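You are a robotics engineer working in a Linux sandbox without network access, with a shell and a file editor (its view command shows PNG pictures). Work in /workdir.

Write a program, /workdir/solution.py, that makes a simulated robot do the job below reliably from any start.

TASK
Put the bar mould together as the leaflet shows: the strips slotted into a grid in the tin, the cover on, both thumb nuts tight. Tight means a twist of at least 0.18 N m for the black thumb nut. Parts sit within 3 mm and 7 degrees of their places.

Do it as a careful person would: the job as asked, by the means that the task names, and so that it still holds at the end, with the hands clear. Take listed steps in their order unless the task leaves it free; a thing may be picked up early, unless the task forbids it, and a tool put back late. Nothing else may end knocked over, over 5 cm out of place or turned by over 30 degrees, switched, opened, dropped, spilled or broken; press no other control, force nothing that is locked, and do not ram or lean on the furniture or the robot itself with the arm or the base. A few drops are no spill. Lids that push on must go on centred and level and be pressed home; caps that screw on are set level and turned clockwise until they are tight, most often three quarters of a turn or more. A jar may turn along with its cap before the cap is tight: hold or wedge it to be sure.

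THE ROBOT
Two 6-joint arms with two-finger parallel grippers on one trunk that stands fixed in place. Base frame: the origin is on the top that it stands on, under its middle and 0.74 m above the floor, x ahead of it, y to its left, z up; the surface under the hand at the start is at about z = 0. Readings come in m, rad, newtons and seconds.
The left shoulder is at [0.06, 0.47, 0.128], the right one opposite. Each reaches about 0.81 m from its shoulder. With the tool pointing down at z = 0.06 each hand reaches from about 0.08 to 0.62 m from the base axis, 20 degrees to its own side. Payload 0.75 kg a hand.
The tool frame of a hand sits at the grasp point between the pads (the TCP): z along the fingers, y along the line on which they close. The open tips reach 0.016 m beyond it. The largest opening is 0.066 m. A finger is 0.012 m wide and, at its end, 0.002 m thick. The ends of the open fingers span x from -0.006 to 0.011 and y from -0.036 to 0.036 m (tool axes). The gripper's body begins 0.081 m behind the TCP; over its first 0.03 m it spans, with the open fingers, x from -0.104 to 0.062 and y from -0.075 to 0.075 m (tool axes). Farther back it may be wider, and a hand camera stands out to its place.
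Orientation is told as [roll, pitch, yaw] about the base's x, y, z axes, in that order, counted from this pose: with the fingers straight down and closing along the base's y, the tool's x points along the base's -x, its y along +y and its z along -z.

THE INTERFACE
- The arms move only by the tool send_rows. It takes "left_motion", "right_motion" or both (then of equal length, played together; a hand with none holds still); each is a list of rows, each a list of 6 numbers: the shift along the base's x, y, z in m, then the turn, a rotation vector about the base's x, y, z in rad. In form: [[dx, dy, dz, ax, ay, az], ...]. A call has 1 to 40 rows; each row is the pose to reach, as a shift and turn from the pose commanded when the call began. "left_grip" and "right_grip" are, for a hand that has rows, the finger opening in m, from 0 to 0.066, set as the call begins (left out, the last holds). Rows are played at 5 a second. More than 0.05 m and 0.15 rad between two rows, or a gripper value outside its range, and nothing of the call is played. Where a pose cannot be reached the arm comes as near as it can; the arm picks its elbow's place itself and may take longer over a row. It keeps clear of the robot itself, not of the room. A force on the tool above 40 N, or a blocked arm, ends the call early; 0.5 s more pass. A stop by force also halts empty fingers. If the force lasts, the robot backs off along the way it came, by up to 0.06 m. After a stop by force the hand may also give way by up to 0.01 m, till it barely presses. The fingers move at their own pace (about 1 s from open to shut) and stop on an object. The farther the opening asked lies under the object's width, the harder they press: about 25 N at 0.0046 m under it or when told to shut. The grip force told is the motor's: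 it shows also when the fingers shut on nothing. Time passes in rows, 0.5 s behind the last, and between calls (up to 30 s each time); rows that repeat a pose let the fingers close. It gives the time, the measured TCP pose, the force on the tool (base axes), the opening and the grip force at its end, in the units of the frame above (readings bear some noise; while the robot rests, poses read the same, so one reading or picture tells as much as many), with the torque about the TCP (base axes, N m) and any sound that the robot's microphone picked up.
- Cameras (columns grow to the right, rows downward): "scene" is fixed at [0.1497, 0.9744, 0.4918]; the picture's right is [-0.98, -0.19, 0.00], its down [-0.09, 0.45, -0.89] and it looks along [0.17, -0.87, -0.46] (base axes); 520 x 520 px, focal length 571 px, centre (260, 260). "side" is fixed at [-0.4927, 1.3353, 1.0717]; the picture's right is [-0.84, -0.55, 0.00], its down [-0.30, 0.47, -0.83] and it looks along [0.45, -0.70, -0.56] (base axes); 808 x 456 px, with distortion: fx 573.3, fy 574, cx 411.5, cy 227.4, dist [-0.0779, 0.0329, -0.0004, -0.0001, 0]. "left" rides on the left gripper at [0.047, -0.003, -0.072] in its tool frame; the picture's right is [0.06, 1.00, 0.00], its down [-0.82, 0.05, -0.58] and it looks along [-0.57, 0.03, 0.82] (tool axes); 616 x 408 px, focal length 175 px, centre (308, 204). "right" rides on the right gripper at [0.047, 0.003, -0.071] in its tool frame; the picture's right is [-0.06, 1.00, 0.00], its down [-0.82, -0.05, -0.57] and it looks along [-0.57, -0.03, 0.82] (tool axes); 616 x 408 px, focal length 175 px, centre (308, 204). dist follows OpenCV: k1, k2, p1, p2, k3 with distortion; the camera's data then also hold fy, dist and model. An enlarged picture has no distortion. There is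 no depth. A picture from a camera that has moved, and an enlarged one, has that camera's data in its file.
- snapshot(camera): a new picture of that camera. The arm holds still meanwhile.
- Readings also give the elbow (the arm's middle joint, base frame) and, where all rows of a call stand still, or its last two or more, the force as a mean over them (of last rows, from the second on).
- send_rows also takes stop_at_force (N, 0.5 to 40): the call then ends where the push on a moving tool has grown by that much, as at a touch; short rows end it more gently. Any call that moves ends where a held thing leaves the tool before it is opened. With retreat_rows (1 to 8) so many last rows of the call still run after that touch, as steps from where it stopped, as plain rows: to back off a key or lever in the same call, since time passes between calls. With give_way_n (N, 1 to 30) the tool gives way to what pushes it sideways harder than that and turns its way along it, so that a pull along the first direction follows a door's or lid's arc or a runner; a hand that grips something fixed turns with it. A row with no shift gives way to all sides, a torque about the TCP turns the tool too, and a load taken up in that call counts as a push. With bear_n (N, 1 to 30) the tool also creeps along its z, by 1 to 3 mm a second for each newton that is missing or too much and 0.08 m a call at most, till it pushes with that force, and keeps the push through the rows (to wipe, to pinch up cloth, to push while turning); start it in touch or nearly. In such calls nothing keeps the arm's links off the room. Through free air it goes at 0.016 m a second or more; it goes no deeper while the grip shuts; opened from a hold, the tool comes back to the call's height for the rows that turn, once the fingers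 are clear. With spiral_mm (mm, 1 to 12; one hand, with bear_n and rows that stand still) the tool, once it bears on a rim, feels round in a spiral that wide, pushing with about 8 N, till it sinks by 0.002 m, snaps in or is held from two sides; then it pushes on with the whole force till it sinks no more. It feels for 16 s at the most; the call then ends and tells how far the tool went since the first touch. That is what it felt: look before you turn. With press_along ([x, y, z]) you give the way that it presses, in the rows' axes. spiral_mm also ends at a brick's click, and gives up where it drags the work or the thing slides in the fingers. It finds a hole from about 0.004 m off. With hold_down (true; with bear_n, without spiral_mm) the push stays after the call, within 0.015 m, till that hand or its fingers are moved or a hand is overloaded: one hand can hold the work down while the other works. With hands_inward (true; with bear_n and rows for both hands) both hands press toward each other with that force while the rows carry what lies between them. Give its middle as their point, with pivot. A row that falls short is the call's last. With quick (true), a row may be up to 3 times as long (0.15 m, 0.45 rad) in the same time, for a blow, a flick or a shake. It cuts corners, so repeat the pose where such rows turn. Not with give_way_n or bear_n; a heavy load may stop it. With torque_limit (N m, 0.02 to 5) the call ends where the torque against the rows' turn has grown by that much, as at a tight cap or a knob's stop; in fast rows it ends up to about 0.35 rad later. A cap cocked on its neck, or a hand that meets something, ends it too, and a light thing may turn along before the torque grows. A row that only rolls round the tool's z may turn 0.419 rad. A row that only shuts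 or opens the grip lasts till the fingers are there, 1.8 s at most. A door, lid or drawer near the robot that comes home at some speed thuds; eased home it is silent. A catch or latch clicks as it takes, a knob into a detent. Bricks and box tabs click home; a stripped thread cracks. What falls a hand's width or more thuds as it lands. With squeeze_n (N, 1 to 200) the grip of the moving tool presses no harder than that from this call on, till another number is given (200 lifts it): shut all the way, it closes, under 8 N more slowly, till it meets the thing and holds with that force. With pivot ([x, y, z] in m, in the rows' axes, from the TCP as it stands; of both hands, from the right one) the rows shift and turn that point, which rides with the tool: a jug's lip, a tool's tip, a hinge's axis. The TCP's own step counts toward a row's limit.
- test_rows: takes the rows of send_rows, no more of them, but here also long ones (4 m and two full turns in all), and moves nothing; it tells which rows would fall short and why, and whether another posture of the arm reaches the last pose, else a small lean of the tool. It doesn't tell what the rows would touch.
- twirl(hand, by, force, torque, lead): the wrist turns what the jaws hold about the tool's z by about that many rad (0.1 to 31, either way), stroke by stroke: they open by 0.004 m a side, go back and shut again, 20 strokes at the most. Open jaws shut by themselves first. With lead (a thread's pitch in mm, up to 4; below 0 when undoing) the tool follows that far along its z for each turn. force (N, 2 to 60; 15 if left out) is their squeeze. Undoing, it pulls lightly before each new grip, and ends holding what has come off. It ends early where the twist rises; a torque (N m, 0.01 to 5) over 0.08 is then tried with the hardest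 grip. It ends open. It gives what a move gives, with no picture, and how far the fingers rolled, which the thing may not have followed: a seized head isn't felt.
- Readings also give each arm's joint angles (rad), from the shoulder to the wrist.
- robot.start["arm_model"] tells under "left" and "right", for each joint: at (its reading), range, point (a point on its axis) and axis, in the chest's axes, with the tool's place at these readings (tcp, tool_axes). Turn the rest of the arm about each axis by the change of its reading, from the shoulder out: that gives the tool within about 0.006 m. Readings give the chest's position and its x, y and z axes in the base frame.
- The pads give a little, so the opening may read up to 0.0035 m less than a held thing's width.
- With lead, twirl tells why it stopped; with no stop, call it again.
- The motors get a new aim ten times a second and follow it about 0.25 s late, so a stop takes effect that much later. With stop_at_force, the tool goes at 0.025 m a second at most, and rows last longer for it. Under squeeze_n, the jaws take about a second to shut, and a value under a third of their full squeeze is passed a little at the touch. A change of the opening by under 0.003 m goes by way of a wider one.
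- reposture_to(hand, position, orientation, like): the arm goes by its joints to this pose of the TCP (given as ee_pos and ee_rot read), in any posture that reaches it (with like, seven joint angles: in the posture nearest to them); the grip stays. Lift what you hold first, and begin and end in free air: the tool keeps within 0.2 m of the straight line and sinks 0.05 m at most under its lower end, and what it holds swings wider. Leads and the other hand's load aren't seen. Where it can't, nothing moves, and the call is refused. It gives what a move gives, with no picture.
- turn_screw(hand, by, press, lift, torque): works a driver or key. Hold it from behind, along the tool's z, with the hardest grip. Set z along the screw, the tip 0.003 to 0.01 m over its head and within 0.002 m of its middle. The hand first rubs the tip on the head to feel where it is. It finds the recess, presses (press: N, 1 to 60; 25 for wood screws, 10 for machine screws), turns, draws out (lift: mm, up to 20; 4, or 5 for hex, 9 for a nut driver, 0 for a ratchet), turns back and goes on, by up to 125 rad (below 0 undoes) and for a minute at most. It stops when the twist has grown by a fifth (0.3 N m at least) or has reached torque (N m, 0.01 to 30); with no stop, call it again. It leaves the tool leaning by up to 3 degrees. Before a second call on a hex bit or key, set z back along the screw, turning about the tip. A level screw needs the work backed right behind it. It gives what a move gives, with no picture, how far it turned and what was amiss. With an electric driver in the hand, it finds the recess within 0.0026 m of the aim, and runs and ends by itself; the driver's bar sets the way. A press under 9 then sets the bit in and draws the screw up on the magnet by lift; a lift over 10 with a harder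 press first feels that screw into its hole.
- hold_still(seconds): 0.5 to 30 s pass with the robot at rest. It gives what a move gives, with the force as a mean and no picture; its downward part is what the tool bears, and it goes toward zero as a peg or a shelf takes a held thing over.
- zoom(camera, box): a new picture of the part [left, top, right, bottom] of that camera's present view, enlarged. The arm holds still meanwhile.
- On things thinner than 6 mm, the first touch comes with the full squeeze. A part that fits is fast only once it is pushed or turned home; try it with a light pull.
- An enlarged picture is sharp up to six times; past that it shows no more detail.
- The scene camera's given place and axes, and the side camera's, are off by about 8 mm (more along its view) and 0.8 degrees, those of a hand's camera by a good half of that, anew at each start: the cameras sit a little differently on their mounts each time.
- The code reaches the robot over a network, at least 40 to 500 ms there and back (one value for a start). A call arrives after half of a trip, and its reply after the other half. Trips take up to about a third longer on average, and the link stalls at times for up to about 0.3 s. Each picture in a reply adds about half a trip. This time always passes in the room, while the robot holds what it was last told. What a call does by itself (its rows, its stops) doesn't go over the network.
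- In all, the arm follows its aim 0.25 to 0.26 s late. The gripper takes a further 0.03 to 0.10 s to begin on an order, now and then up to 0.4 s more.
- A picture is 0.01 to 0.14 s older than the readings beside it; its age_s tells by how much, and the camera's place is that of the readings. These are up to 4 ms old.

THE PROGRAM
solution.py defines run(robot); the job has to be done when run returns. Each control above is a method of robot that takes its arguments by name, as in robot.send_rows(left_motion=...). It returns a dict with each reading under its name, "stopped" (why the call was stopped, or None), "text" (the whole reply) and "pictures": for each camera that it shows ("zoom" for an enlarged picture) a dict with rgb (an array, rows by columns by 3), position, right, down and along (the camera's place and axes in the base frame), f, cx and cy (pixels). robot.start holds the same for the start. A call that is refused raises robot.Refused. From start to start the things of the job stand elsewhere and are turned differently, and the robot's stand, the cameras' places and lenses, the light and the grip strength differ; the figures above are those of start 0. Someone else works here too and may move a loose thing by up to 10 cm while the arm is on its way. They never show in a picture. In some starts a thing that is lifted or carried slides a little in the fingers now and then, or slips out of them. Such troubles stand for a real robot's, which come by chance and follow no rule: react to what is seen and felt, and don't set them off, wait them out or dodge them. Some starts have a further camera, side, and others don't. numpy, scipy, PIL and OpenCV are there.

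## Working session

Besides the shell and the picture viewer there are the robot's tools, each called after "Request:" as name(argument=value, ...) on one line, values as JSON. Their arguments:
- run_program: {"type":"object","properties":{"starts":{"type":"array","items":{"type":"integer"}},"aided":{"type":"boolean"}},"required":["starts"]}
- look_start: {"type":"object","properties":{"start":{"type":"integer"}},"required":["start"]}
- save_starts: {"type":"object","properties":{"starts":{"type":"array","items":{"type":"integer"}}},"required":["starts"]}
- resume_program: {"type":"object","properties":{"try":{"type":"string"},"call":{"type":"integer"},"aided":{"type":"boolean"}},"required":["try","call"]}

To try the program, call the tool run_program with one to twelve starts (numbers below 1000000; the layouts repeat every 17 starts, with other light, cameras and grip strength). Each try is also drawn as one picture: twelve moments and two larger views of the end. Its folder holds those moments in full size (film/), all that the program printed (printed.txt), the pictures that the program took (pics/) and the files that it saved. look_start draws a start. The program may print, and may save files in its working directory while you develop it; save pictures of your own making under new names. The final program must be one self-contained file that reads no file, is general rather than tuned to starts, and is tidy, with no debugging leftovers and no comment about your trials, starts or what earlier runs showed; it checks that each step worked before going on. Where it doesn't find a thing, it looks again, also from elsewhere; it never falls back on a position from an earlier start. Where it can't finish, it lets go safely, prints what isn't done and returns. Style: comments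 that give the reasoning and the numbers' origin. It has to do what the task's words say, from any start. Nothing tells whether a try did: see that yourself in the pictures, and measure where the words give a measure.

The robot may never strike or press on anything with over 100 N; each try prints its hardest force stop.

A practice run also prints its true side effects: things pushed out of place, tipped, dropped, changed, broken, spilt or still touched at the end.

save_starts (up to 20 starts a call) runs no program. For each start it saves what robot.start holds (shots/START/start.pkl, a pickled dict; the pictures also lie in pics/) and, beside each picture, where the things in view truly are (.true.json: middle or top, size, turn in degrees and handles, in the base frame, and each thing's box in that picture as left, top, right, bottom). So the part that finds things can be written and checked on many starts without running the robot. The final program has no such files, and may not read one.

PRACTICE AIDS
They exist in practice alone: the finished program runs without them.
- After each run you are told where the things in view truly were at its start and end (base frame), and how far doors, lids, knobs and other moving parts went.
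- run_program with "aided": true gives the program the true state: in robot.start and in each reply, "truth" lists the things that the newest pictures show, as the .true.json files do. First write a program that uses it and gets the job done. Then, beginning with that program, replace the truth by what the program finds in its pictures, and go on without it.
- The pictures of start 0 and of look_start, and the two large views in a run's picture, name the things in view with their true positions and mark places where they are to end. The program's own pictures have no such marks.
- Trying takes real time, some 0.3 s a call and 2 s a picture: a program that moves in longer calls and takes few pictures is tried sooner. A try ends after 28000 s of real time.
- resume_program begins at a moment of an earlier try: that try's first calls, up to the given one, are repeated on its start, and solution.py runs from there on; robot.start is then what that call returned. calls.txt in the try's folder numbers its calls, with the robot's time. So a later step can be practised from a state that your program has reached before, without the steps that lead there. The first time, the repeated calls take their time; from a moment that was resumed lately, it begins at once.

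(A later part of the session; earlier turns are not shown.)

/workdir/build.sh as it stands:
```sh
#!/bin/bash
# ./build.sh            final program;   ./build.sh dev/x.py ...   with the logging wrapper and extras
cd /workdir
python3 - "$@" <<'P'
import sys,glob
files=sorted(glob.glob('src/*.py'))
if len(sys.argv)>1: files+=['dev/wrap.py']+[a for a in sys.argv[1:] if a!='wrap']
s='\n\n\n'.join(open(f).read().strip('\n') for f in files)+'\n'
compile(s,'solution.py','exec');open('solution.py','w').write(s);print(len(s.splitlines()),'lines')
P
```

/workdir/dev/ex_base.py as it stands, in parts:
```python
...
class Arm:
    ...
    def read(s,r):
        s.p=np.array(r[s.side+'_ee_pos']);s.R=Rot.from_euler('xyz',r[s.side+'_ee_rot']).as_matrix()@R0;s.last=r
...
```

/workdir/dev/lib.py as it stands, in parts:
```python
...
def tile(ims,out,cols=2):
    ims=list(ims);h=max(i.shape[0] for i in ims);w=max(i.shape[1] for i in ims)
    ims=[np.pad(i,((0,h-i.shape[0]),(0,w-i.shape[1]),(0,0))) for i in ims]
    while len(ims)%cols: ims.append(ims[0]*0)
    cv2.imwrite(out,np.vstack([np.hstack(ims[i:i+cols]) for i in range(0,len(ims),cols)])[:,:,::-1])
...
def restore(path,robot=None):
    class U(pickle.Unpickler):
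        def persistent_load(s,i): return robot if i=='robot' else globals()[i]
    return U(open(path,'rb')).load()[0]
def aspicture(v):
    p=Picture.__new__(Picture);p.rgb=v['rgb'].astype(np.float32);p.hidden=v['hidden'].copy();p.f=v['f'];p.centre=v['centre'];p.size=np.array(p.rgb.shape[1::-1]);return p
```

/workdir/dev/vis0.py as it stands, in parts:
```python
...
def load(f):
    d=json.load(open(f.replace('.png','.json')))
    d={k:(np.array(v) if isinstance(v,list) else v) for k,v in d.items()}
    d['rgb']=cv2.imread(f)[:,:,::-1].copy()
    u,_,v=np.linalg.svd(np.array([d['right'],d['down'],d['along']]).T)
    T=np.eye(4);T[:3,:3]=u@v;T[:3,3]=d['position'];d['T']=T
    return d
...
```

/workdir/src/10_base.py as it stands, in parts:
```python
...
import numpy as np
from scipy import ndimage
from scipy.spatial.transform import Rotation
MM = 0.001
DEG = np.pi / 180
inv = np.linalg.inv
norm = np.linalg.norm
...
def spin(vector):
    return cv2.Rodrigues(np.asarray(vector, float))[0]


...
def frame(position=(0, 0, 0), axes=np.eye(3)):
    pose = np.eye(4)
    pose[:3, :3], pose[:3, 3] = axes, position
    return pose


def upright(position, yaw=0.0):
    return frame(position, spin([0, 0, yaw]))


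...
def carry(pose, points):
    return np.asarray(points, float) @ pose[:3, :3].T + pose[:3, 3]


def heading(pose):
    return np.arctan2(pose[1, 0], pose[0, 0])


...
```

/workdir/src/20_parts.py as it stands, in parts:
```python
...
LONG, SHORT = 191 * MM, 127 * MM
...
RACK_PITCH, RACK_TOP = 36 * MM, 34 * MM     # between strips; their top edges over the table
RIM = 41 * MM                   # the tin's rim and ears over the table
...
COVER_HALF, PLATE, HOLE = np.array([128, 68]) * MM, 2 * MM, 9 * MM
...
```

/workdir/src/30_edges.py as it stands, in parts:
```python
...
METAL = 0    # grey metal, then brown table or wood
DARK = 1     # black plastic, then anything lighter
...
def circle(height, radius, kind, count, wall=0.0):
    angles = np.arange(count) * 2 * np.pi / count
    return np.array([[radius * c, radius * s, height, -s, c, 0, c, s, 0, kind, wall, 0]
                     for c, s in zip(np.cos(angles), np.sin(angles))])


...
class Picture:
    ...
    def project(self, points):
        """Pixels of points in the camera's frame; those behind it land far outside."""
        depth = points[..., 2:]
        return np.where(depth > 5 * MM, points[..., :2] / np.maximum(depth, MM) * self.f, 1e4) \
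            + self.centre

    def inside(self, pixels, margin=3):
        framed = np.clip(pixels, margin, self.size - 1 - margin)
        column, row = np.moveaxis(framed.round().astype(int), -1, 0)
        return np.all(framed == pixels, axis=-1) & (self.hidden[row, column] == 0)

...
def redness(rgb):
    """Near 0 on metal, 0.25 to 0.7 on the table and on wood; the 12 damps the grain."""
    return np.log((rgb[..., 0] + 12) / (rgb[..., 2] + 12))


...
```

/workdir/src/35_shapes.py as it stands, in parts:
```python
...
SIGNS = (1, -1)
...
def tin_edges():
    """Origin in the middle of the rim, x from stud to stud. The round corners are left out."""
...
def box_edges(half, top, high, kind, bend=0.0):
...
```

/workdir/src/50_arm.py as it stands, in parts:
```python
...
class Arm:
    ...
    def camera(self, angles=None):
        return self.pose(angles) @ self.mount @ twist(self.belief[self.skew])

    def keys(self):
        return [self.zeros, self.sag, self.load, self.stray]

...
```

View /workdir/tmp/a.png

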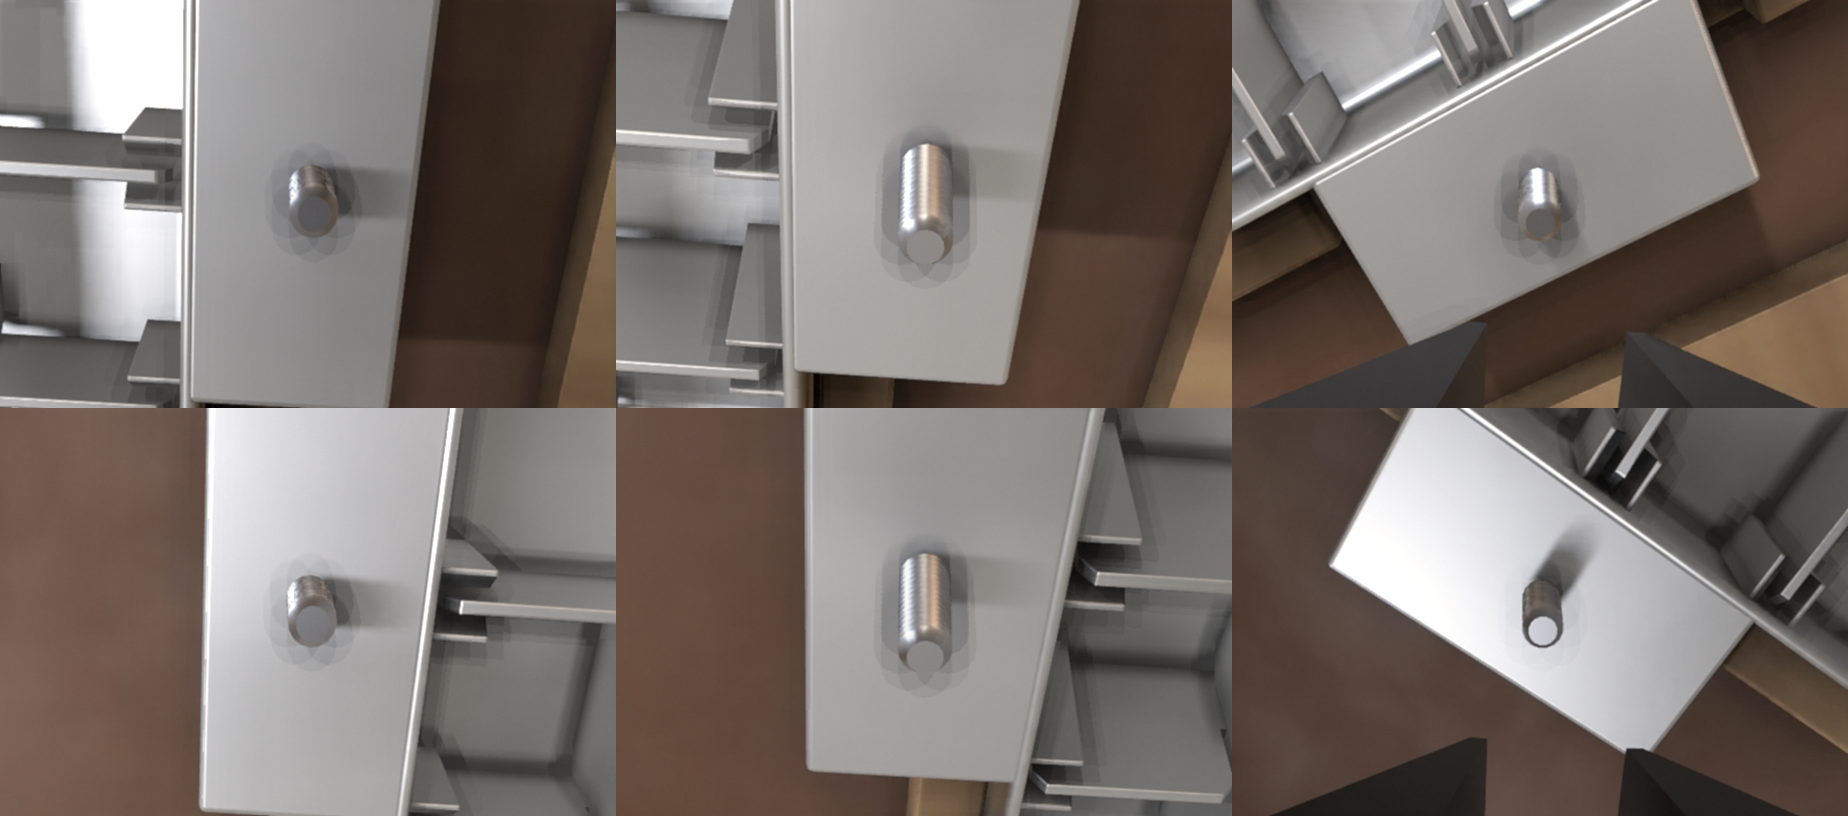

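```bash
cd /workdir; python3 - <<'P'
import sys; sys.path.insert(0,'dev')
from lib import *
S=pickle.load(open('runs/016_start2/shots.pkl','rb'))
tile([s[1] for s in S[:6]],'tmp/a.png',3)
print([s[2] for s in S])
P
python3 - <<'P'
import pickle
s=pickle.load(open('/workdir/shots/0/start.pkl','rb'))
print(s['arm_model']['left']['range'],s['arm_model']['left']['point'],s['arm_model']['right']['range'])
P
```

```text
[1037.2, 1037.2, 1037.2, 1049.0, 1049.0, 1049.0, 1049.0]
[[-3.05433, 3.05433], [-1.81514, 1.22173], [0.0, 0.0], [0.03491, 3.10669], [-3.05433, 3.05433], [-1.8326, 2.19911], [-3.05433, 3.05433]] [[0.06, 0.47, -0.048], [0.06, 0.47, 0.0], [0.06, 0.47, 0.0], [0.0423, 0.48, 0.3052], [0.2149, 0.3822, 0.3306], [0.3013, 0.3334, 0.3432], [0.2999, 0.3342, 0.2385]] [[-3.05433, 3.05433], [-1.81514, 1.22173], [0.0, 0.0], [0.03491, 3.10669], [-3.05433, 3.05433], [-1.8326, 2.19911], [-3.05433, 3.05433]]
```

View /workdir/tmp/a.png

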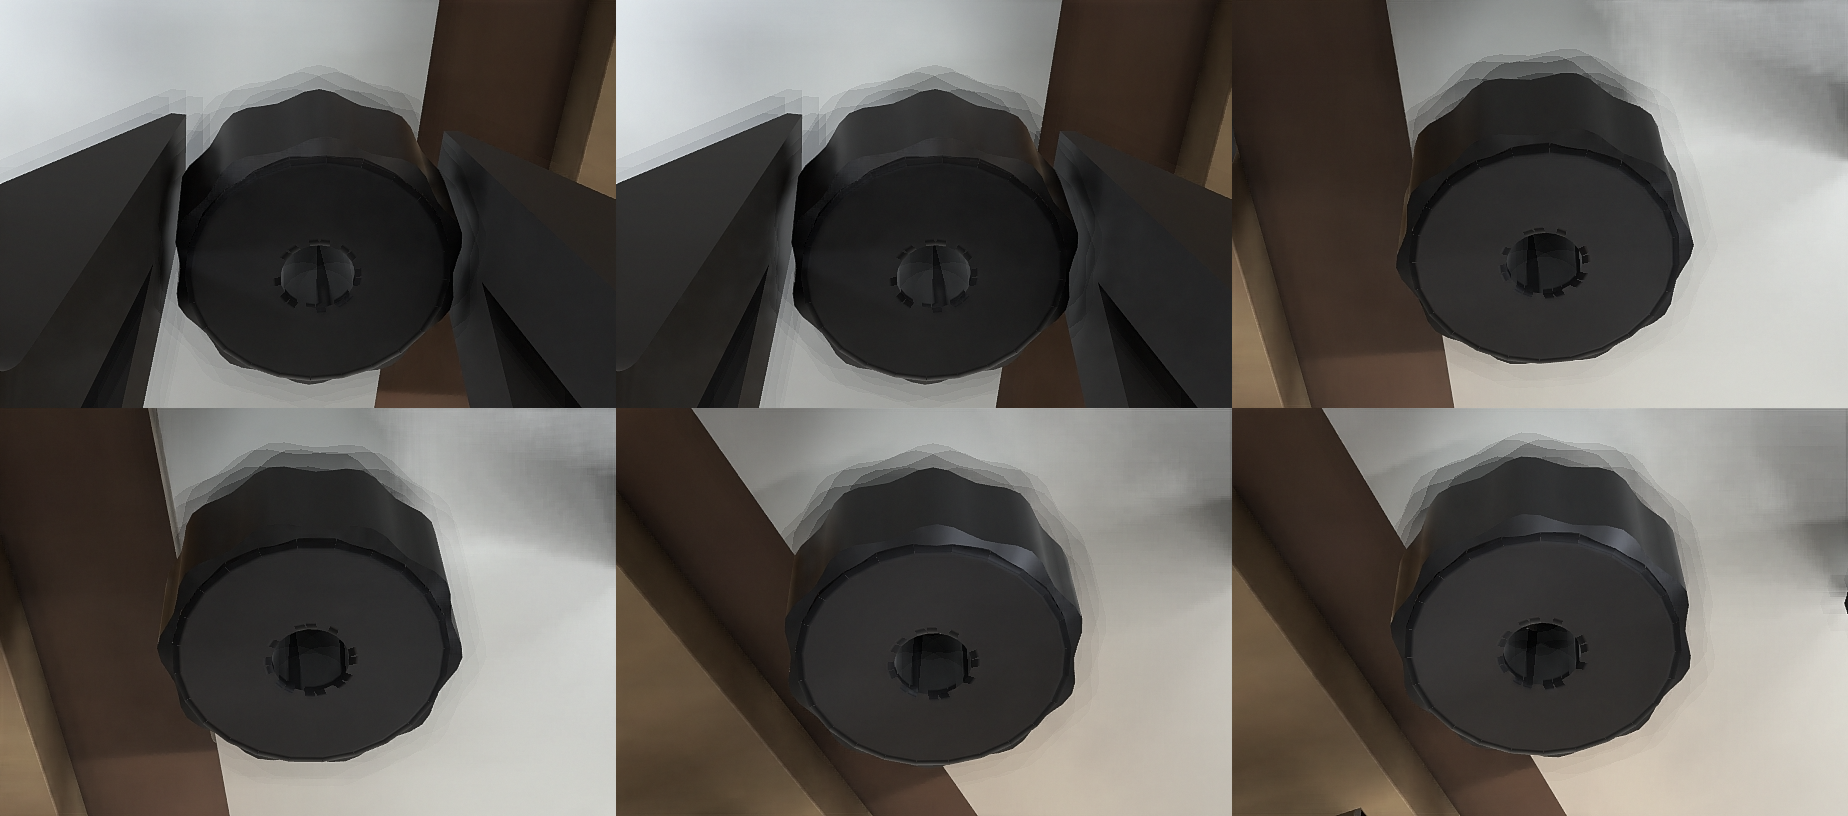

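```bash
cd /workdir; grep -h "short" runs/*/trace.txt | grep -v "slotted" | cut -c1-420 | sed 's/^#[0-9]* //' | sort | uniq | shuf -n 14 --random-source=build.sh; echo; grep -h STOPPED runs/*/trace.txt | sed 's/^#[0-9]* //' | cut -c1-250| sort | uniq | head -20; cat runs/019_start102/printed.txt; python3 - <<'P'
import pickle
L=pickle.load(open('/workdir/runs/018_start2/log.pkl','rb'))
print(L[2][2]['text']); print(L[2][2].keys())
import glob
seen=set()
for f in glob.glob('/workdir/runs/*/log.pkl'):
    for n,k,r in pickle.load(open(f,'rb')):
        t=r.get('text','')
        if n=='test_rows' and len(seen)<6 and t[:40] not in seen: seen.add(t[:40]);print('>>',t[:700],list(r))
P
```

```text
TEXT test_rows left hand would fall short: row 2 (row 2: the arm would meet the robot's body; short by 0.065 m and 0.0 rad; no clear posture reaches the last pose from here)
0.066 left hand would fall short: row 2 (row 2: the arm would meet the robot's body; short by 0.065 m and 0.0 rad; no clear posture reaches the last pose from here)
TEXT send_rows left hand out of reach, approached as far as the arm can: row 1 (row 1: the arm would meet the robot's body; short by 0.008 m and 0.0 rad)
TEXT send_rows left hand out of reach, approached as far as the arm can: row 1 (row 1: the arm would meet the robot's body; short by 0.004 m and 0.0 rad)
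0.02 left hand would fall short: row 2 (row 2: the arm would meet the robot's body; short by 0.065 m and 0.0 rad; no clear posture reaches the last pose from here)
TEXT send_rows left hand out of reach, approached as far as the arm can: row 3 (row 3: the arm would meet the robot's body; short by 0.016 m and 0.0 rad)

STOPPED send_rows stopped in row 17 (left hand): the torque grew by the amount asked; the commanded pose is now the measured one
STOPPED send_rows stopped in row 8 (left hand): the torque grew by the amount asked; the commanded pose is now the measured one
STOPPED twirl the grip shut on nothing
calls 17 real 22
clock: 285.2
left_ee_pos: [0.3666, 0.2488, 0.0627]
left_ee_rot: [0.03, -0.028, 2.234]
left_force: [0.4, 0.2, 0.2]
left_mean force: [-1.33, 1.22, 0.66]
left_torque: [0.2, -0.15, -0.05]
left_width: 0.0252
left_finger_force: 12.4
left_joint angles: [0.614, 0.218, 0.0, 1.861, 0.023, 1.098, 2.838]
left_elbow: [0.1594, 0.3992, 0.406]
right_ee_pos: [0.2989, -0.3504, 0.2319]
right_ee_rot: [0.014, -0.006, -0.063]
right_force: [-0.6, 0.6, 0.0]
right_mean force: [0.1, 0.09, -0.01]
right_torque: [0.03, 0.0, 0.03]
right_width: 0.0394
right_finger_force: 0.0
right_joint angles: [0.457, -0.311, 0.0, 1.883, 0.01, 1.559, 0.518]
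right_elbow: [0.0288, -0.4848, 0.4327]
left joints allow a turn about the tool's z of: [5.76, -0.175]
chest position: [0.0001, -0.0, 0.128]
chest axes: [[1.0, 0.0, 0.0], [0.0, 1.0, 0.0], [0.0, 0.0, 1.0]]
dict_keys(['stopped', 'text', 'clock', 'left_ee_pos', 'left_ee_rot', 'left_force', 'left_mean force', 'left_torque', 'left_width', 'left_finger_force', 'left_joint angles', 'left_elbow', 'right_ee_pos', 'right_ee_rot', 'right_force', 'right_mean force', 'right_torque', 'right_width', 'right_finger_force', 'right_joint angles', 'right_elbow', "left joints allow a turn about the tool's z of", 'chest position', 'chest axes', 'truth', 'pictures'])
>> every row is in reach ['stopped', 'text', 'every row is in reach', 'truth', 'pictures']
>> left hand would fall short: row 2 (row 2: the arm would meet the robot's body; short by 0.065 m and 0.0 rad; no clear posture reaches the last pose from here) ['stopped', 'text', 'left hand would fall short', 'truth', 'pictures']
```

```bash
cd /workdir; cat > tmp/c1.py <<'P'
import sys; sys.path.insert(0,'dev')
from lib import *
for n in range(102,111):
    job=restore('runs/019_start%d/ck_survey.pkl'%n);C=job.C;out=[]
    for k,v in enumerate(job.views):
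        arm=job.near if v['side']=='left' else job.far;p=aspicture(v);cam=arm.camera(v['angles'])
        r,g,b=np.moveaxis(cv2.GaussianBlur(p.rgb,(0,0),1.5)+12,-1,0);red=np.log(r/b);yel=np.log(g/b)-np.log(r/g)
        m=(red>.15)&(p.hidden==0)
        X,Y=np.meshgrid(np.arange(-.12,.12,.004)+C[0],np.arange(-.09,.09,.004)+C[1]+.265)
        px=p.project(carry(inv(cam),np.stack([X,Y,X*0+.015],-1)));ok=p.inside(px);c,rw=px[ok].round().astype(int).T
        w=yel[rw,c][red[rw,c]>.15]
        if k in(0,2,5,6): out.append('T %s W %s'%(np.percentile(yel[m],[5,30,50]).round(2),np.percentile(w,[10,50]).round(2) if len(w)>500 else ''))
    print(n,' | '.join(out))
P
python3 tmp/c1.py
```

```text
102 T [-0.11 -0.09 -0.08] W [0.01 0.04] | T [-0.11 -0.06 -0.02] W [-0.03  0.  ] | T [-0.07 -0.05 -0.04] W  | T [-0.07 -0.05 -0.05] W 
103 T [-0.12 -0.1  -0.09] W [-0.01  0.03] | T [-0.12 -0.09 -0.08] W [-0.03 -0.01] | T [-0.07 -0.06 -0.05] W  | T [-0.08 -0.07 -0.06] W 
104 T [-0.12 -0.1  -0.08] W [-0.    0.02] | T [-0.12 -0.09 -0.04] W [-0.04 -0.01] | T [-0.09 -0.07 -0.07] W  | T [-0.1  -0.08 -0.07] W 
105 T [-0.11 -0.09 -0.08] W [-0.    0.03] | T [-0.11 -0.07 -0.02] W [-0.04 -0.01] | T [-0.08 -0.06 -0.06] W  | T [-0.08 -0.07 -0.06] W 
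106 T [-0.11 -0.09 -0.08] W [-0.    0.03] | T [-0.11 -0.08 -0.03] W [-0.03 -0.  ] | T [-0.1  -0.08 -0.07] W  | T [-0.09 -0.08 -0.07] W 
107 T [-0.07 -0.05 -0.04] W [0.05 0.07] | T [-0.07 -0.04 -0.02] W [0.01 0.04] | T [-0.1  -0.08 -0.07] W  | T [-0.1  -0.08 -0.07] W 
108 T [-0.1  -0.08 -0.07] W [-0.    0.04] | T [-0.1  -0.03 -0.02] W [-0.02  0.  ] | T [-0.1  -0.09 -0.08] W  | T [-0.11 -0.09 -0.08] W 
109 T [-0.12 -0.1  -0.09] W [-0.    0.02] | T [-0.12 -0.09 -0.06] W [-0.04 -0.01] | T [-0.11 -0.1  -0.09] W [0.   0.03] | T [-0.11 -0.1  -0.09] W 
110 T [-0.08 -0.06 -0.05] W [0.03 0.06] | T [-0.09 -0.06 -0.04] W [0.   0.03] | T [-0.09 -0.07 -0.07] W  | T [-0.1  -0.08 -0.07] W 
```

```bash
cd /workdir; cat > src/60_table.py <<'P'
# ---------------------------------------------------------------- the table, seen from above

CELL = 2 * MM
PLACES = np.mgrid[-0.1:0.7:CELL, -0.7:0.7:CELL].transpose(1, 2, 0)


def read_map(values, points):
    cells = (points[:, :2] - PLACES[0, 0]) / CELL
    return ndimage.map_coordinates(values, cells.T, order=1, mode="nearest")


def footprint(pose, half):
    """Which cells lie under a rectangle."""
    return np.all(np.abs((PLACES - pose[:2, 3]) @ upright((0, 0, 0), heading(pose))[:2, :2]) < half, -1)


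def beside(edges, distance):
    return edges[:, :2] + distance * edges[:, 6:8]


class Table:
    """Maps made of the pictures that the empty hands took from high up."""

    def __init__(self):
        self.views = []

    def add(self, arm, picture):
        self.views = self.views[-20:] + [(arm, arm.angles, picture)]

    def maps(self, height):
        """How grey, how black and how taken each place is at that height, from 0 to 1.

        The newest picture counts, up to 45 degrees from straight down. The table is red-brown;
        metal and plastic are grey, and wood and tape are yellower than it by 0.07 or more."""
        maps = np.zeros((3, *PLACES.shape[:2]), np.float32) + [[[0.5]], [[0]], [[0.5]]]
        for arm, angles, picture in self.views:
            camera = arm.camera(angles)
            rows, columns = np.nonzero(norm(PLACES - camera[:2, 3], axis=-1) < camera[2, 3] - height)
            points = np.c_[PLACES[rows, columns], np.full(len(rows), height)]
            pixels = picture.project(carry(inv(camera), points))
            shown = picture.inside(pixels)
            column, row = pixels[shown].round().astype(int).T
            rgb = cv2.GaussianBlur(picture.rgb, (0, 0), 1)[row, column]
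            grey = np.clip((0.25 - redness(rgb)) / 0.2, 0, 1)
            if np.any(grey < 0.5):
                yellow = np.log(rgb + 12) @ [-1, 2, -1]
                wood = yellow > np.percentile(yellow[grey < 0.5], 25) + 0.07
                black = grey * np.clip((130 - rgb.mean(1)) / 40, 0, 1)
                maps[:, rows[shown], columns[shown]] = grey, black, (grey > 0.5) | wood
        return maps

    def match(self, shape, allowed):
        """The pose at which a shape is most grey (or black) inside and least grey around."""
        grey, black, _ = self.maps(shape.height)
        half = int(norm(shape.outside, axis=1).max() / CELL) + 1

        def mean_at(values, points, yaw):
            kernel = np.zeros((2 * half + 1,) * 2)
            cells = (points @ spin([0, 0, -yaw])[:2, :2] / CELL).round().astype(int) + half
            np.add.at(kernel, tuple(cells.T), 1 / len(points))
            return cv2.filter2D(values, -1, kernel)

        best, pose = shape.least, None
        for yaw in shape.yaws:
            score = allowed * (mean_at(black if shape.black else grey, shape.inside, yaw)
                               - mean_at(grey, shape.outside, yaw))
            score = cv2.GaussianBlur(score, (0, 0), 1.5)
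            if score.max() > best:
                best = score.max()
                pose = upright([*PLACES.reshape(-1, 2)[score.argmax()], shape.origin], yaw)
        return pose

    def heights(self, blocks):
        """How high things may stand: blocks of (pose, half size, height) are known. The rest
        is taken to rise steeply from its outline, which is safe for the leaflet and the pillars."""
        taken = self.maps(0.0)[2]
        known = np.zeros(taken.shape)
        for pose, half, height in blocks:
            taken[footprint(pose, half + 15 * MM)] = 0      # with its smear and shadow
            known = np.maximum(known, height * footprint(pose, half))
        depth = ndimage.distance_transform_edt(ndimage.binary_opening(taken > 0.7, iterations=2))
        unknown = np.maximum((depth > 0) * 0.02 + 4 * CELL * depth, (taken == 0.5) * 0.01)
        return ndimage.maximum_filter(np.maximum(known, unknown), 5)


def clash(heights, points):
    """How deep these points lie in things, in centimetres added up; no point counts over 3."""
    depth = read_map(heights, points)
    return np.clip((depth - points[:, 2]) / 0.01, 0, 3)[depth > 0].sum()


class Shape:
    """What Table.match looks for: points inside and around an outline at some height."""

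    def __init__(self, inside, outside, height, origin, turn, least, black=False):
        self.inside, self.outside = np.vstack(inside), np.vstack(outside)
        self.height, self.origin, self.least, self.black = height, origin, least, black
        self.yaws = np.arange(0, turn, 3) * DEG


def plate_shape(edges, height):
    return Shape([beside(edges, -5 * MM), beside(edges, -10 * MM)],
                 [beside(edges, 6 * MM), beside(edges, 12 * MM)], height, height, 180, 0.4)


def rack_slot(number):
    """Where a strip stands in the rack's frame: the three long ones first."""
    return frame([0, (3.5 - number) * RACK_PITCH, 0])


def rack_shape():
    """Grey bars, with wood between them and beyond their ends."""
    inside, outside = [], []
    for number, length in enumerate([LONG] * 3 + [SHORT] * 5):
        bar = np.arange(-length / 2, length / 2, 4 * MM)[1:, None] * [1, 0]
        ends = [[way * (length / 2 + beyond * MM), 0] for way in SIGNS for beyond in (8, 12, 16)]
        middle = rack_slot(number)[:2, 3]
        inside.append(middle + bar)
        outside += [middle + ends] + [middle + bar + [0, way * RACK_PITCH / 2] for way in SIGNS]
    return Shape(inside, outside, RACK_TOP - 8 * MM, RACK_TOP, 360, 0.2)


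def nut_shape():
    def rings(*radii):
        return [circle(0, radius * MM, DARK, 24)[:, :2] for radius in radii]

    return Shape(rings(6, 10), rings(20, 24), 10 * MM, 0, 1, 0.45, black=True)
P
cat > tmp/t1.py <<'P'
import sys,time; sys.path.insert(0,'dev')
from lib import *
ims=[]
for n in range(102,111):
    job=restore('runs/019_start%d/ck_survey.pkl'%n);C=job.C
    def table(ks):
        t=Table()
        for k in ks:
            v=job.views[k];t.views.append((job.near if v['side']=='left' else job.far,v['angles'],aspicture(v)))
        return t
    ALL=np.ones(PLACES.shape[:2]);t0=time.time()
    def sh(P,ref): return 'None' if P is None else '%s %.0f'%(((P[:2,3]-ref[:2])*1000).round(),heading(P)/DEG)
    tin=table([0]).match(plate_shape(tin_edges(),RIM),ALL)
    t=table(range(7))
    tin2=t.match(plate_shape(tin_edges(),RIM),ALL)
    rack=table([0,1,2]).match(rack_shape(),ALL);rack2=table([0]).match(rack_shape(),ALL)
    th={}
    for f in glob.glob(f'shots/{n%17}/pics/*.true.json'):
        for x in json.load(open(f))['things']: th[(x['name'],tuple(x['centre']))]=x
    cv=[x for x in th.values() if 'cover' in x['name']][0];nuts=[np.array(x['centre']) for x in th.values() if 'thumb' in x['name']]
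    cover=t.match(plate_shape(box_edges(COVER_HALF,0,PLATE,METAL),PLATE),~footprint(tin,np.array([.1,.1])))
    al=np.exp(-norm(PLACES-C[:2],axis=-1)**2/1.0);o=[]
    for k in range(3):
        P=t.match(nut_shape(),al)
        if P is None: break
        al=al*~footprint(P,.02);o.append(sh(P,min(nuts,key=lambda q:norm(q[:2]-P[:2,3]))))
    print(n,'tin',sh(tin,C),sh(tin2,C),'rack',sh(rack,C+[0,.265,0]),sh(rack2,C+[0,.265,0]),'cover',sh(cover,np.array(cv['centre'])),cv['yaw'],'nuts',o,'%.1fs'%(time.time()-t0))
    H=t.heights([(tin,np.array([.13,.085]),.058),(rack,np.array([.11,.16]),.034),(cover,COVER_HALF,0)])
    ims.append(cv2.applyColorMap((np.clip(H/.2,0,1)**.5*255).astype(np.uint8),cv2.COLORMAP_VIRIDIS)[::-1,::-1,::-1][:,:600])
tile(ims,'tmp/a.png',3)
P
python3 tmp/t1.py
```

```text
102 tin [ 1. -1.] 90 [ 1. -3.] 90 rack None None cover [2. 1.] 162 164.0 nuts ['[0. 2.] 0', '[ 3. -1.] 0'] 36.7sTraceback (most recent call last):
  File "/workdir/tmp/t1.py", line 28, in <module>
    H=t.heights([(tin,np.array([.13,.085]),.058),(rack,np.array([.11,.16]),.034),(cover,COVER_HALF,0)])
  File "/workdir/src/60_table.py", line 79, in heights
    taken[footprint(pose, half + 15 * MM)] = 0      # with its smear and shadow
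          ~~~~~~~~~^^^^^^^^^^^^^^^^^^^^^^
  File "/workdir/src/60_table.py", line 14, in footprint
    return np.all(np.abs((PLACES - pose[:2, 3]) @ upright((0, 0, 0), heading(pose))[:2, :2]) < half, -1)
                                   ~~~~^^^^^^^
TypeError: 'NoneType' object is not subscriptable
```

View /workdir/tmp/a.png

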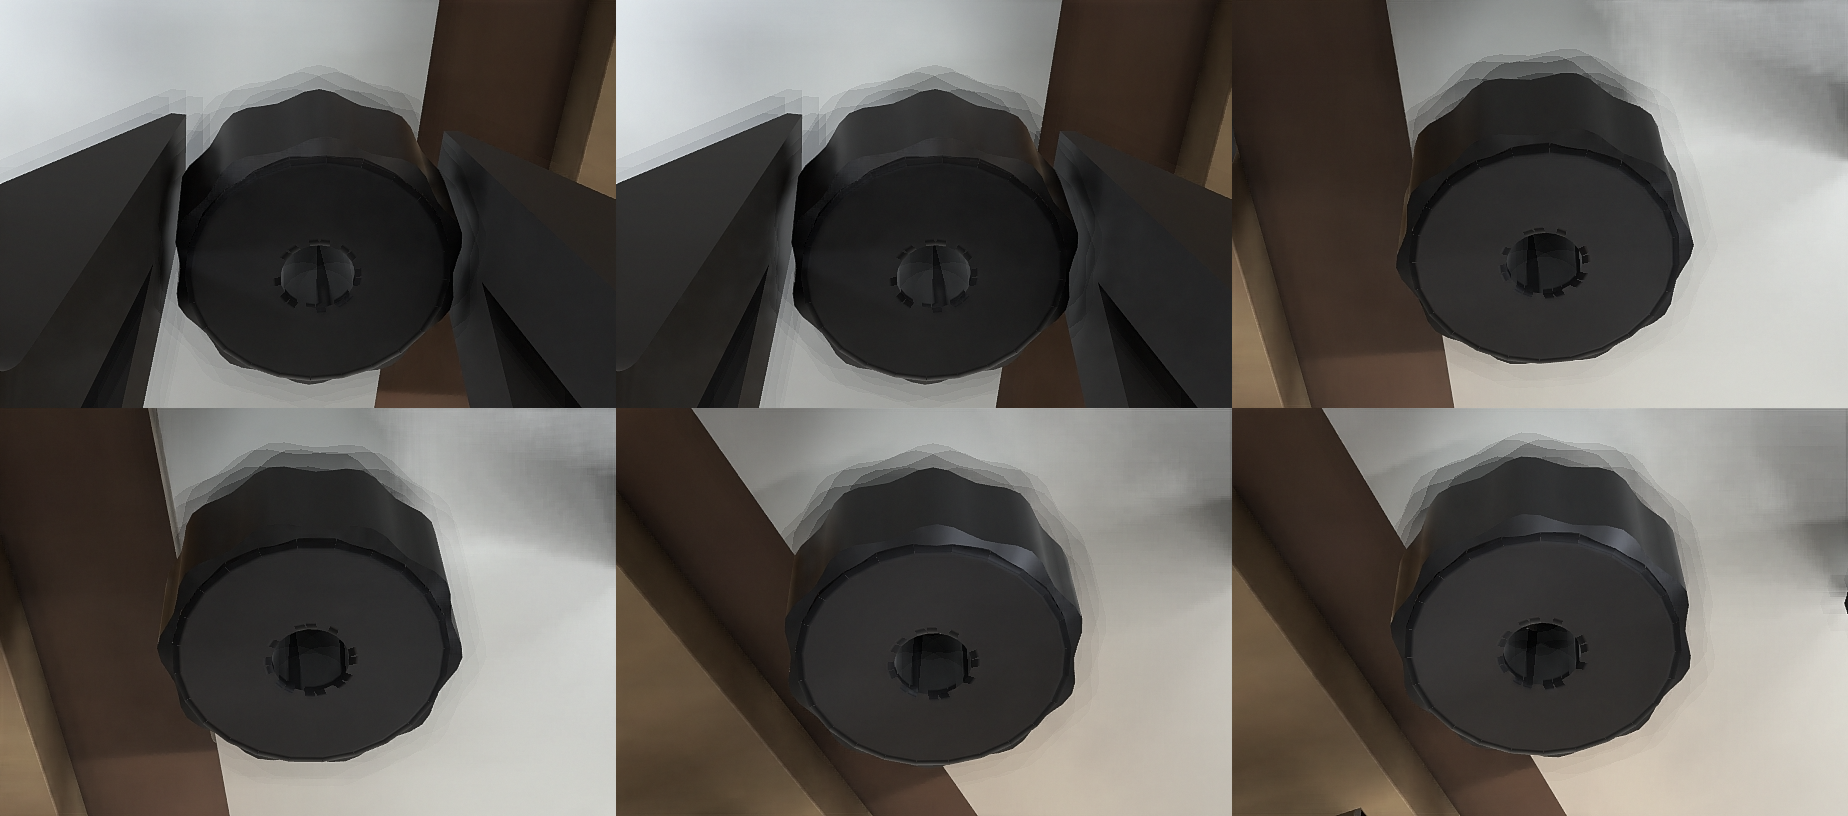

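```bash
cd /workdir; cat > tmp/t2.py <<'P'
import sys,time; sys.path.insert(0,'dev')
from lib import *
ims=[]
for n in (102,107):
    job=restore('runs/019_start%d/ck_survey.pkl'%n);C=job.C
    t=Table()
    for k in (0,1,2):
        v=job.views[k];t.views.append((job.near if v['side']=='left' else job.far,v['angles'],aspicture(v)))
    M=t.maps(.026)
    for m in M[[0,2]]: ims.append(cv2.resize(np.dstack([(m[::-1,::-1][20:380,20:420]*255).astype(np.uint8)]*3),None,fx=1.5,fy=1.5))
    ims.append(job.views[2]['rgb'])
tile(ims,'tmp/a.png',3)
P
python3 tmp/t2.py
```

```text
(no output)
```

View /workdir/tmp/a.png

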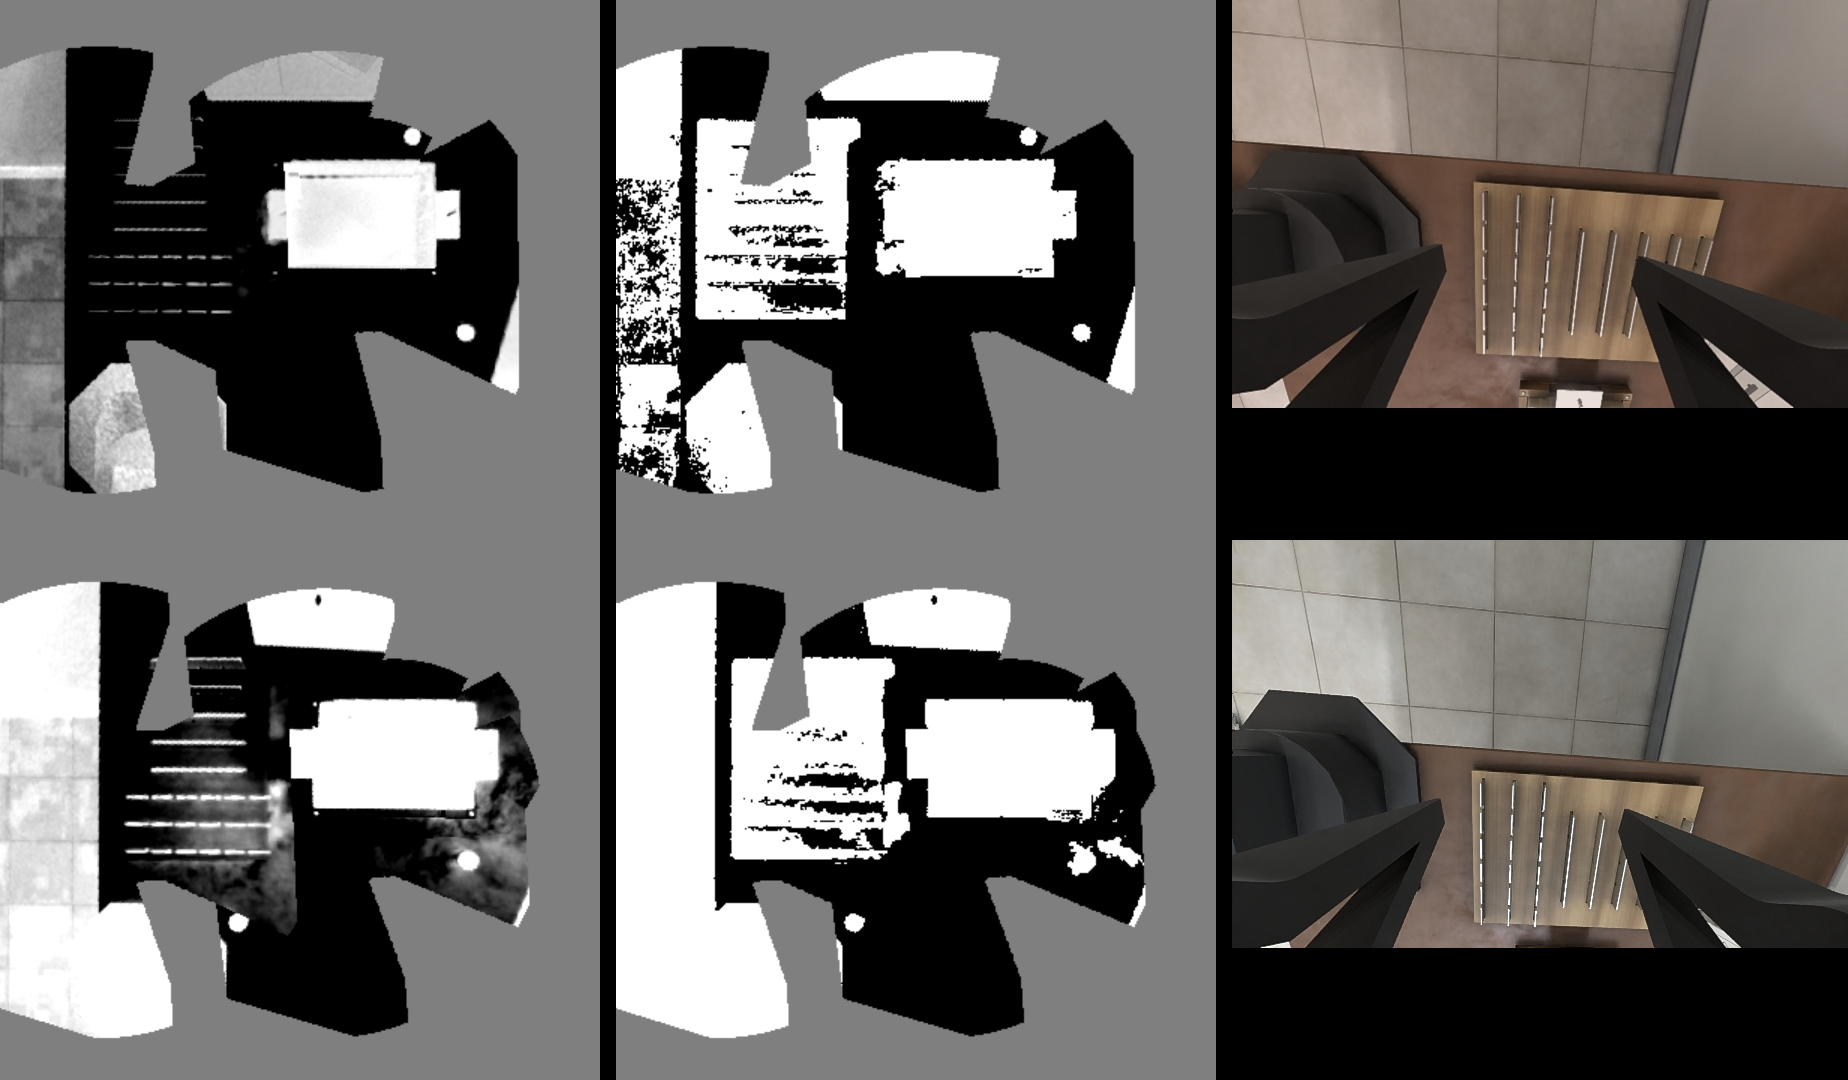

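```bash
cd /workdir; cat > tmp/c2.py <<'P'
import sys; sys.path.insert(0,'dev')
from lib import *
for n in range(102,111):
    job=restore('runs/019_start%d/ck_survey.pkl'%n);C=job.C;out=[]
    for k,v in enumerate(job.views):
        arm=job.near if v['side']=='left' else job.far;p=aspicture(v);cam=arm.camera(v['angles'])
        rgb=cv2.GaussianBlur(p.rgb,(0,0),1.5);red=redness(rgb)
        f=(p.hidden>0)&(rgb.mean(2)<70)&(rgb.mean(2)>20)
        f=cv2.erode(f.astype(np.uint8),np.ones((9,9)))>0
        fr=np.median(np.log(rgb[f][:,0]/rgb[f][:,2]))
        def at(x0,x1,y0,y1,z):
            X,Y=np.meshgrid(np.arange(x0,x1,.004)+C[0],np.arange(y0,y1,.004)+C[1])
            px=p.project(carry(inv(cam),np.stack([X,Y,X*0+z],-1)));ok=p.inside(px);c,rw=px[ok].round().astype(int).T
            return red[rw,c]
        w=at(-.05,.05,-.09,.09,.04);t=at(-.25,-.11,-.05,.14,0)
        if k in(0,1,5): out.append('f %.2f tin %s tab %s p5 %.2f'%(fr,np.percentile(w,[10,50,90]).round(2) if len(w) else '',np.percentile(t,[15,50]).round(2) if len(t) else '',np.percentile(red,5)))
    print(n,' | '.join(out))
P
python3 tmp/c2.py
```

```text
102 f 0.17 tin [0.04 0.05 0.05] tab [0.43 0.46] p5 0.05 | f 0.15 tin [0.04 0.05 0.07] tab  p5 0.04 | f -0.04 tin [-0.09 -0.06 -0.05] tab [0.35 0.39] p5 -0.09
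103 f 0.07 tin [0.01 0.01 0.01] tab [0.37 0.4 ] p5 0.01 | f 0.06 tin [0.01 0.01 0.02] tab [0.39 0.41] p5 -0.02 | f -0.09 tin [-0.16 -0.1  -0.09] tab [0.31 0.35] p5 -0.12
104 f 0.13 tin [-0.02 -0.01  0.01] tab [0.35 0.39] p5 -0.01 | f 0.07 tin [-0.01  0.01  0.04] tab [0.06 0.4 ] p5 -0.01 | f 0.08 tin [-0.01  0.04  0.05] tab [0.42 0.46] p5 -0.02
105 f 0.13 tin [0.01 0.01 0.02] tab [0.38 0.41] p5 0.01 | f 0.13 tin [0.01 0.03 0.05] tab [0.4  0.44] p5 0.01 | f -0.00 tin [-0.08 -0.02 -0.01] tab [0.35 0.39] p5 -0.07
106 f 0.11 tin [-0.    0.    0.01] tab [0.38 0.41] p5 0.00 | f 0.10 tin [0.   0.02 0.04] tab [0.39 0.42] p5 -0.00 | f 0.03 tin [-0.05  0.    0.02] tab [0.39 0.43] p5 -0.03
107 f 0.03 tin [-0.11 -0.04  0.  ] tab [0.27 0.3 ] p5 -0.05 | f 0.04 tin [-0.1  -0.07 -0.03] tab [0.3  0.33] p5 -0.09 | f -0.03 tin [-0.1  -0.03 -0.01] tab [0.33 0.36] p5 -0.10
108 f 0.15 tin [-0.    0.    0.05] tab [0.4  0.43] p5 0.02 | f 0.15 tin [0.04 0.05 0.06] tab [0.43 0.44] p5 0.04 | f 0.11 tin [0.   0.05 0.06] tab [0.45 0.49] p5 0.01
109 f 0.03 tin [-0.09 -0.02 -0.02] tab [0.26 0.31] p5 -0.04 | f 0.03 tin [-0.1  -0.06 -0.02] tab [0.29 0.31] p5 -0.09 | f 0.02 tin [-0.05  0.    0.02] tab [0.36 0.4 ] p5 -0.05
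110 f 0.04 tin [-0.01 -0.01 -0.01] tab [0.35 0.39] p5 -0.01 | f 0.04 tin [-0.02 -0.01 -0.  ] tab [0.41 0.47] p5 -0.04 | f -0.09 tin [-0.14 -0.1  -0.08] tab [0.32 0.36] p5 -0.11
```

```bash
cd /workdir; python3 - <<'P'
s=open('src/60_table.py').read()
a=s.index('    def maps(');b=s.index('    def heights(')
s=s[:a]+'''    def maps(self, height):
        """How grey, how black and how taken each place is at that height, from 0 to 1.

        The newest picture counts, up to 45 degrees from straight down. Its greyest twentieth
        gives the colour cast. The table is about 0.4 redder than that and wood 0.6; wood and
        tape are also yellower than the table, by 0.07 or more."""
        maps = np.multiply.outer([0.6, 0, 0.5], np.ones(PLACES.shape[:2])).astype(np.float32)
        for arm, angles, picture in self.views:
            camera = arm.camera(angles)
            rows, columns = np.nonzero(norm(PLACES - camera[:2, 3], axis=-1) < camera[2, 3] - height)
            points = np.c_[PLACES[rows, columns], np.full(len(rows), height)]
            pixels = picture.project(carry(inv(camera), points))
            shown = picture.inside(pixels)
            column, row = pixels[shown].round().astype(int).T
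            smooth = cv2.GaussianBlur(picture.rgb, (0, 0), 1)
            rgb = smooth[row, column]
            grey = np.clip(1 - (redness(rgb) - np.percentile(redness(smooth), 5)) / 0.6, 0, 1)
            if np.any(grey < 0.6):
                yellow = np.log(rgb + 12) @ [-1, 2, -1]
                wood = yellow > np.percentile(yellow[grey < 0.6], 25) + 0.07
                black = grey * np.clip((130 - rgb.mean(1)) / 40, 0, 1)
                maps[:, rows[shown], columns[shown]] = grey, black, (grey > 0.77) | wood
        return maps

    def match(self, shape, welcome):
        """The pose at which a shape is most grey (or black) inside and least grey around."""
        grey, black = (fft.rfft2(cv2.GaussianBlur(values, (0, 0), 1))
                       for values in self.maps(shape.height)[:2])

        def mean_at(points, yaw):
            kernel = np.zeros(PLACES.shape[:2], np.float32)
            cells = np.round(-points @ spin([0, 0, -yaw])[:2, :2] / CELL).astype(int)
            np.add.at(kernel, tuple(cells.T), 1 / len(points))
            return fft.rfft2(kernel)

        best, pose = shape.least, None
        for yaw in shape.yaws:
            score = welcome * fft.irfft2((black if shape.black else grey) * mean_at(shape.inside, yaw)
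                                         - grey * mean_at(shape.outside, yaw))
            if score.max() > best:
                best = self.best = score.max()
                pose = upright([*PLACES.reshape(-1, 2)[score.argmax()], shape.origin], yaw)
        return pose

'''+s[b:]
s=s.replace('height, height, 180, 0.4)','height, height, 180, 0.25)').replace('RACK_TOP, 360, 0.2)','RACK_TOP, 360, 0.1)').replace('0, 1, 0.45,','0, 1, 0.3,')
open('src/60_table.py','w').write(s)
s=open('src/10_base.py').read().replace('from scipy import ndimage','from scipy import fft, ndimage');open('src/10_base.py','w').write(s)
s=open('tmp/t1.py').read()
s=s.replace("    ALL=np.ones","    SC=[];_m=Table.match\n    def m2(self,*a):\n        self.best=0;r=_m(self,*a);SC.append(self.best);return r\n    Table.match=m2\n    ALL=np.ones").replace("'%.1fs'%(time.time()-t0))","'%.1fs'%(time.time()-t0),np.round(SC,2));Table.match=_m")
open('tmp/t1.py','w').write(s)
P
python3 tmp/t1.py
```

```text
102 tin [ 1. -1.] 90 [ 1. -1.] 90 rack [ 3. -4.] 90 None cover [2. 1.] 165 164.0 nuts ['[0. 2.] 0', '[ 3. -1.] 0'] 3.8s [0.51 0.55 0.23 0.   0.57 0.63 0.61 0.  ]
103 tin [-3. -1.] 90 [-3. -1.] 90 rack [-3. -2.] 90 None cover [-6.  2.] 174 173.0 nuts ['[-4. -1.] 0', '[-3. -2.] 0'] 3.6s [0.49 0.55 0.27 0.   0.65 0.63 0.52 0.  ]
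104 tin [1. 1.] 90 [1. 1.] 90 rack [1. 0.] 90 [ 1. -6.] 90 cover [0. 3.] 0 -1.0 nuts ['[1. 3.] 0', '[1. 0.] 0'] 3.7s [0.44 0.59 0.24 0.17 0.61 0.6  0.55 0.  ]
105 tin [1. 3.] 90 [1. 1.] 90 rack [3. 0.] 90 [ 1. -6.] 90 cover [1. 3.] 165 -14.0 nuts ['[-0.  4.] 0', '[1. 4.] 0'] 3.6s [0.49 0.59 0.24 0.19 0.58 0.61 0.55 0.  ]
106 tin [-1.  3.] 90 [-1.  1.] 90 rack [-3.  4.] 90 [-1. -6.] 90 cover [1. 4.] 3 3.0 nuts ['[2. 6.] 0', '[-1.  2.] 0'] 3.5s [0.46 0.62 0.23 0.2  0.63 0.66 0.64 0.  ]
107 tin [ 1. -1.] 90 [ 1. -1.] 90 rack [ 3. -4.] 90 [ 5. -8.] 87 cover [1. 1.] 156 157.0 nuts ['[0. 2.] 0', '[2. 0.] 0'] 3.4s [0.36 0.55 0.2  0.12 0.51 0.61 0.5  0.  ]
108 tin [-3.  3.] 90 [-3.  1.] 90 rack [-7.  4.] 90 [-3. -6.] 90 cover [-2.  7.] 177 -2.0 nuts ['[-2.  5.] 0', '[-1.  3.] 0'] 3.4s [0.45 0.62 0.26 0.25 0.67 0.64 0.56 0.  ]
109 tin [-1.  1.] 90 [-1. -1.] 90 rack [-1. -4.] 90 [-1. -6.] 90 cover [0. 2.] 12 12.0 nuts ['[-1. -1.] 0', '[ 0. -5.] 0'] 3.4s [0.34 0.54 0.19 0.11 0.52 0.55 0.46 0.  ]
110 tin [ 1. -1.] 90 [ 1. -1.] 90 rack [ 1. -2.] 90 None cover [3. 2.] 42 -139.0 nuts ['[ 1. -1.] 0', '[1. 0.] 0'] 3.4s [0.49 0.52 0.26 0.   0.62 0.65 0.57 0.  ]
```

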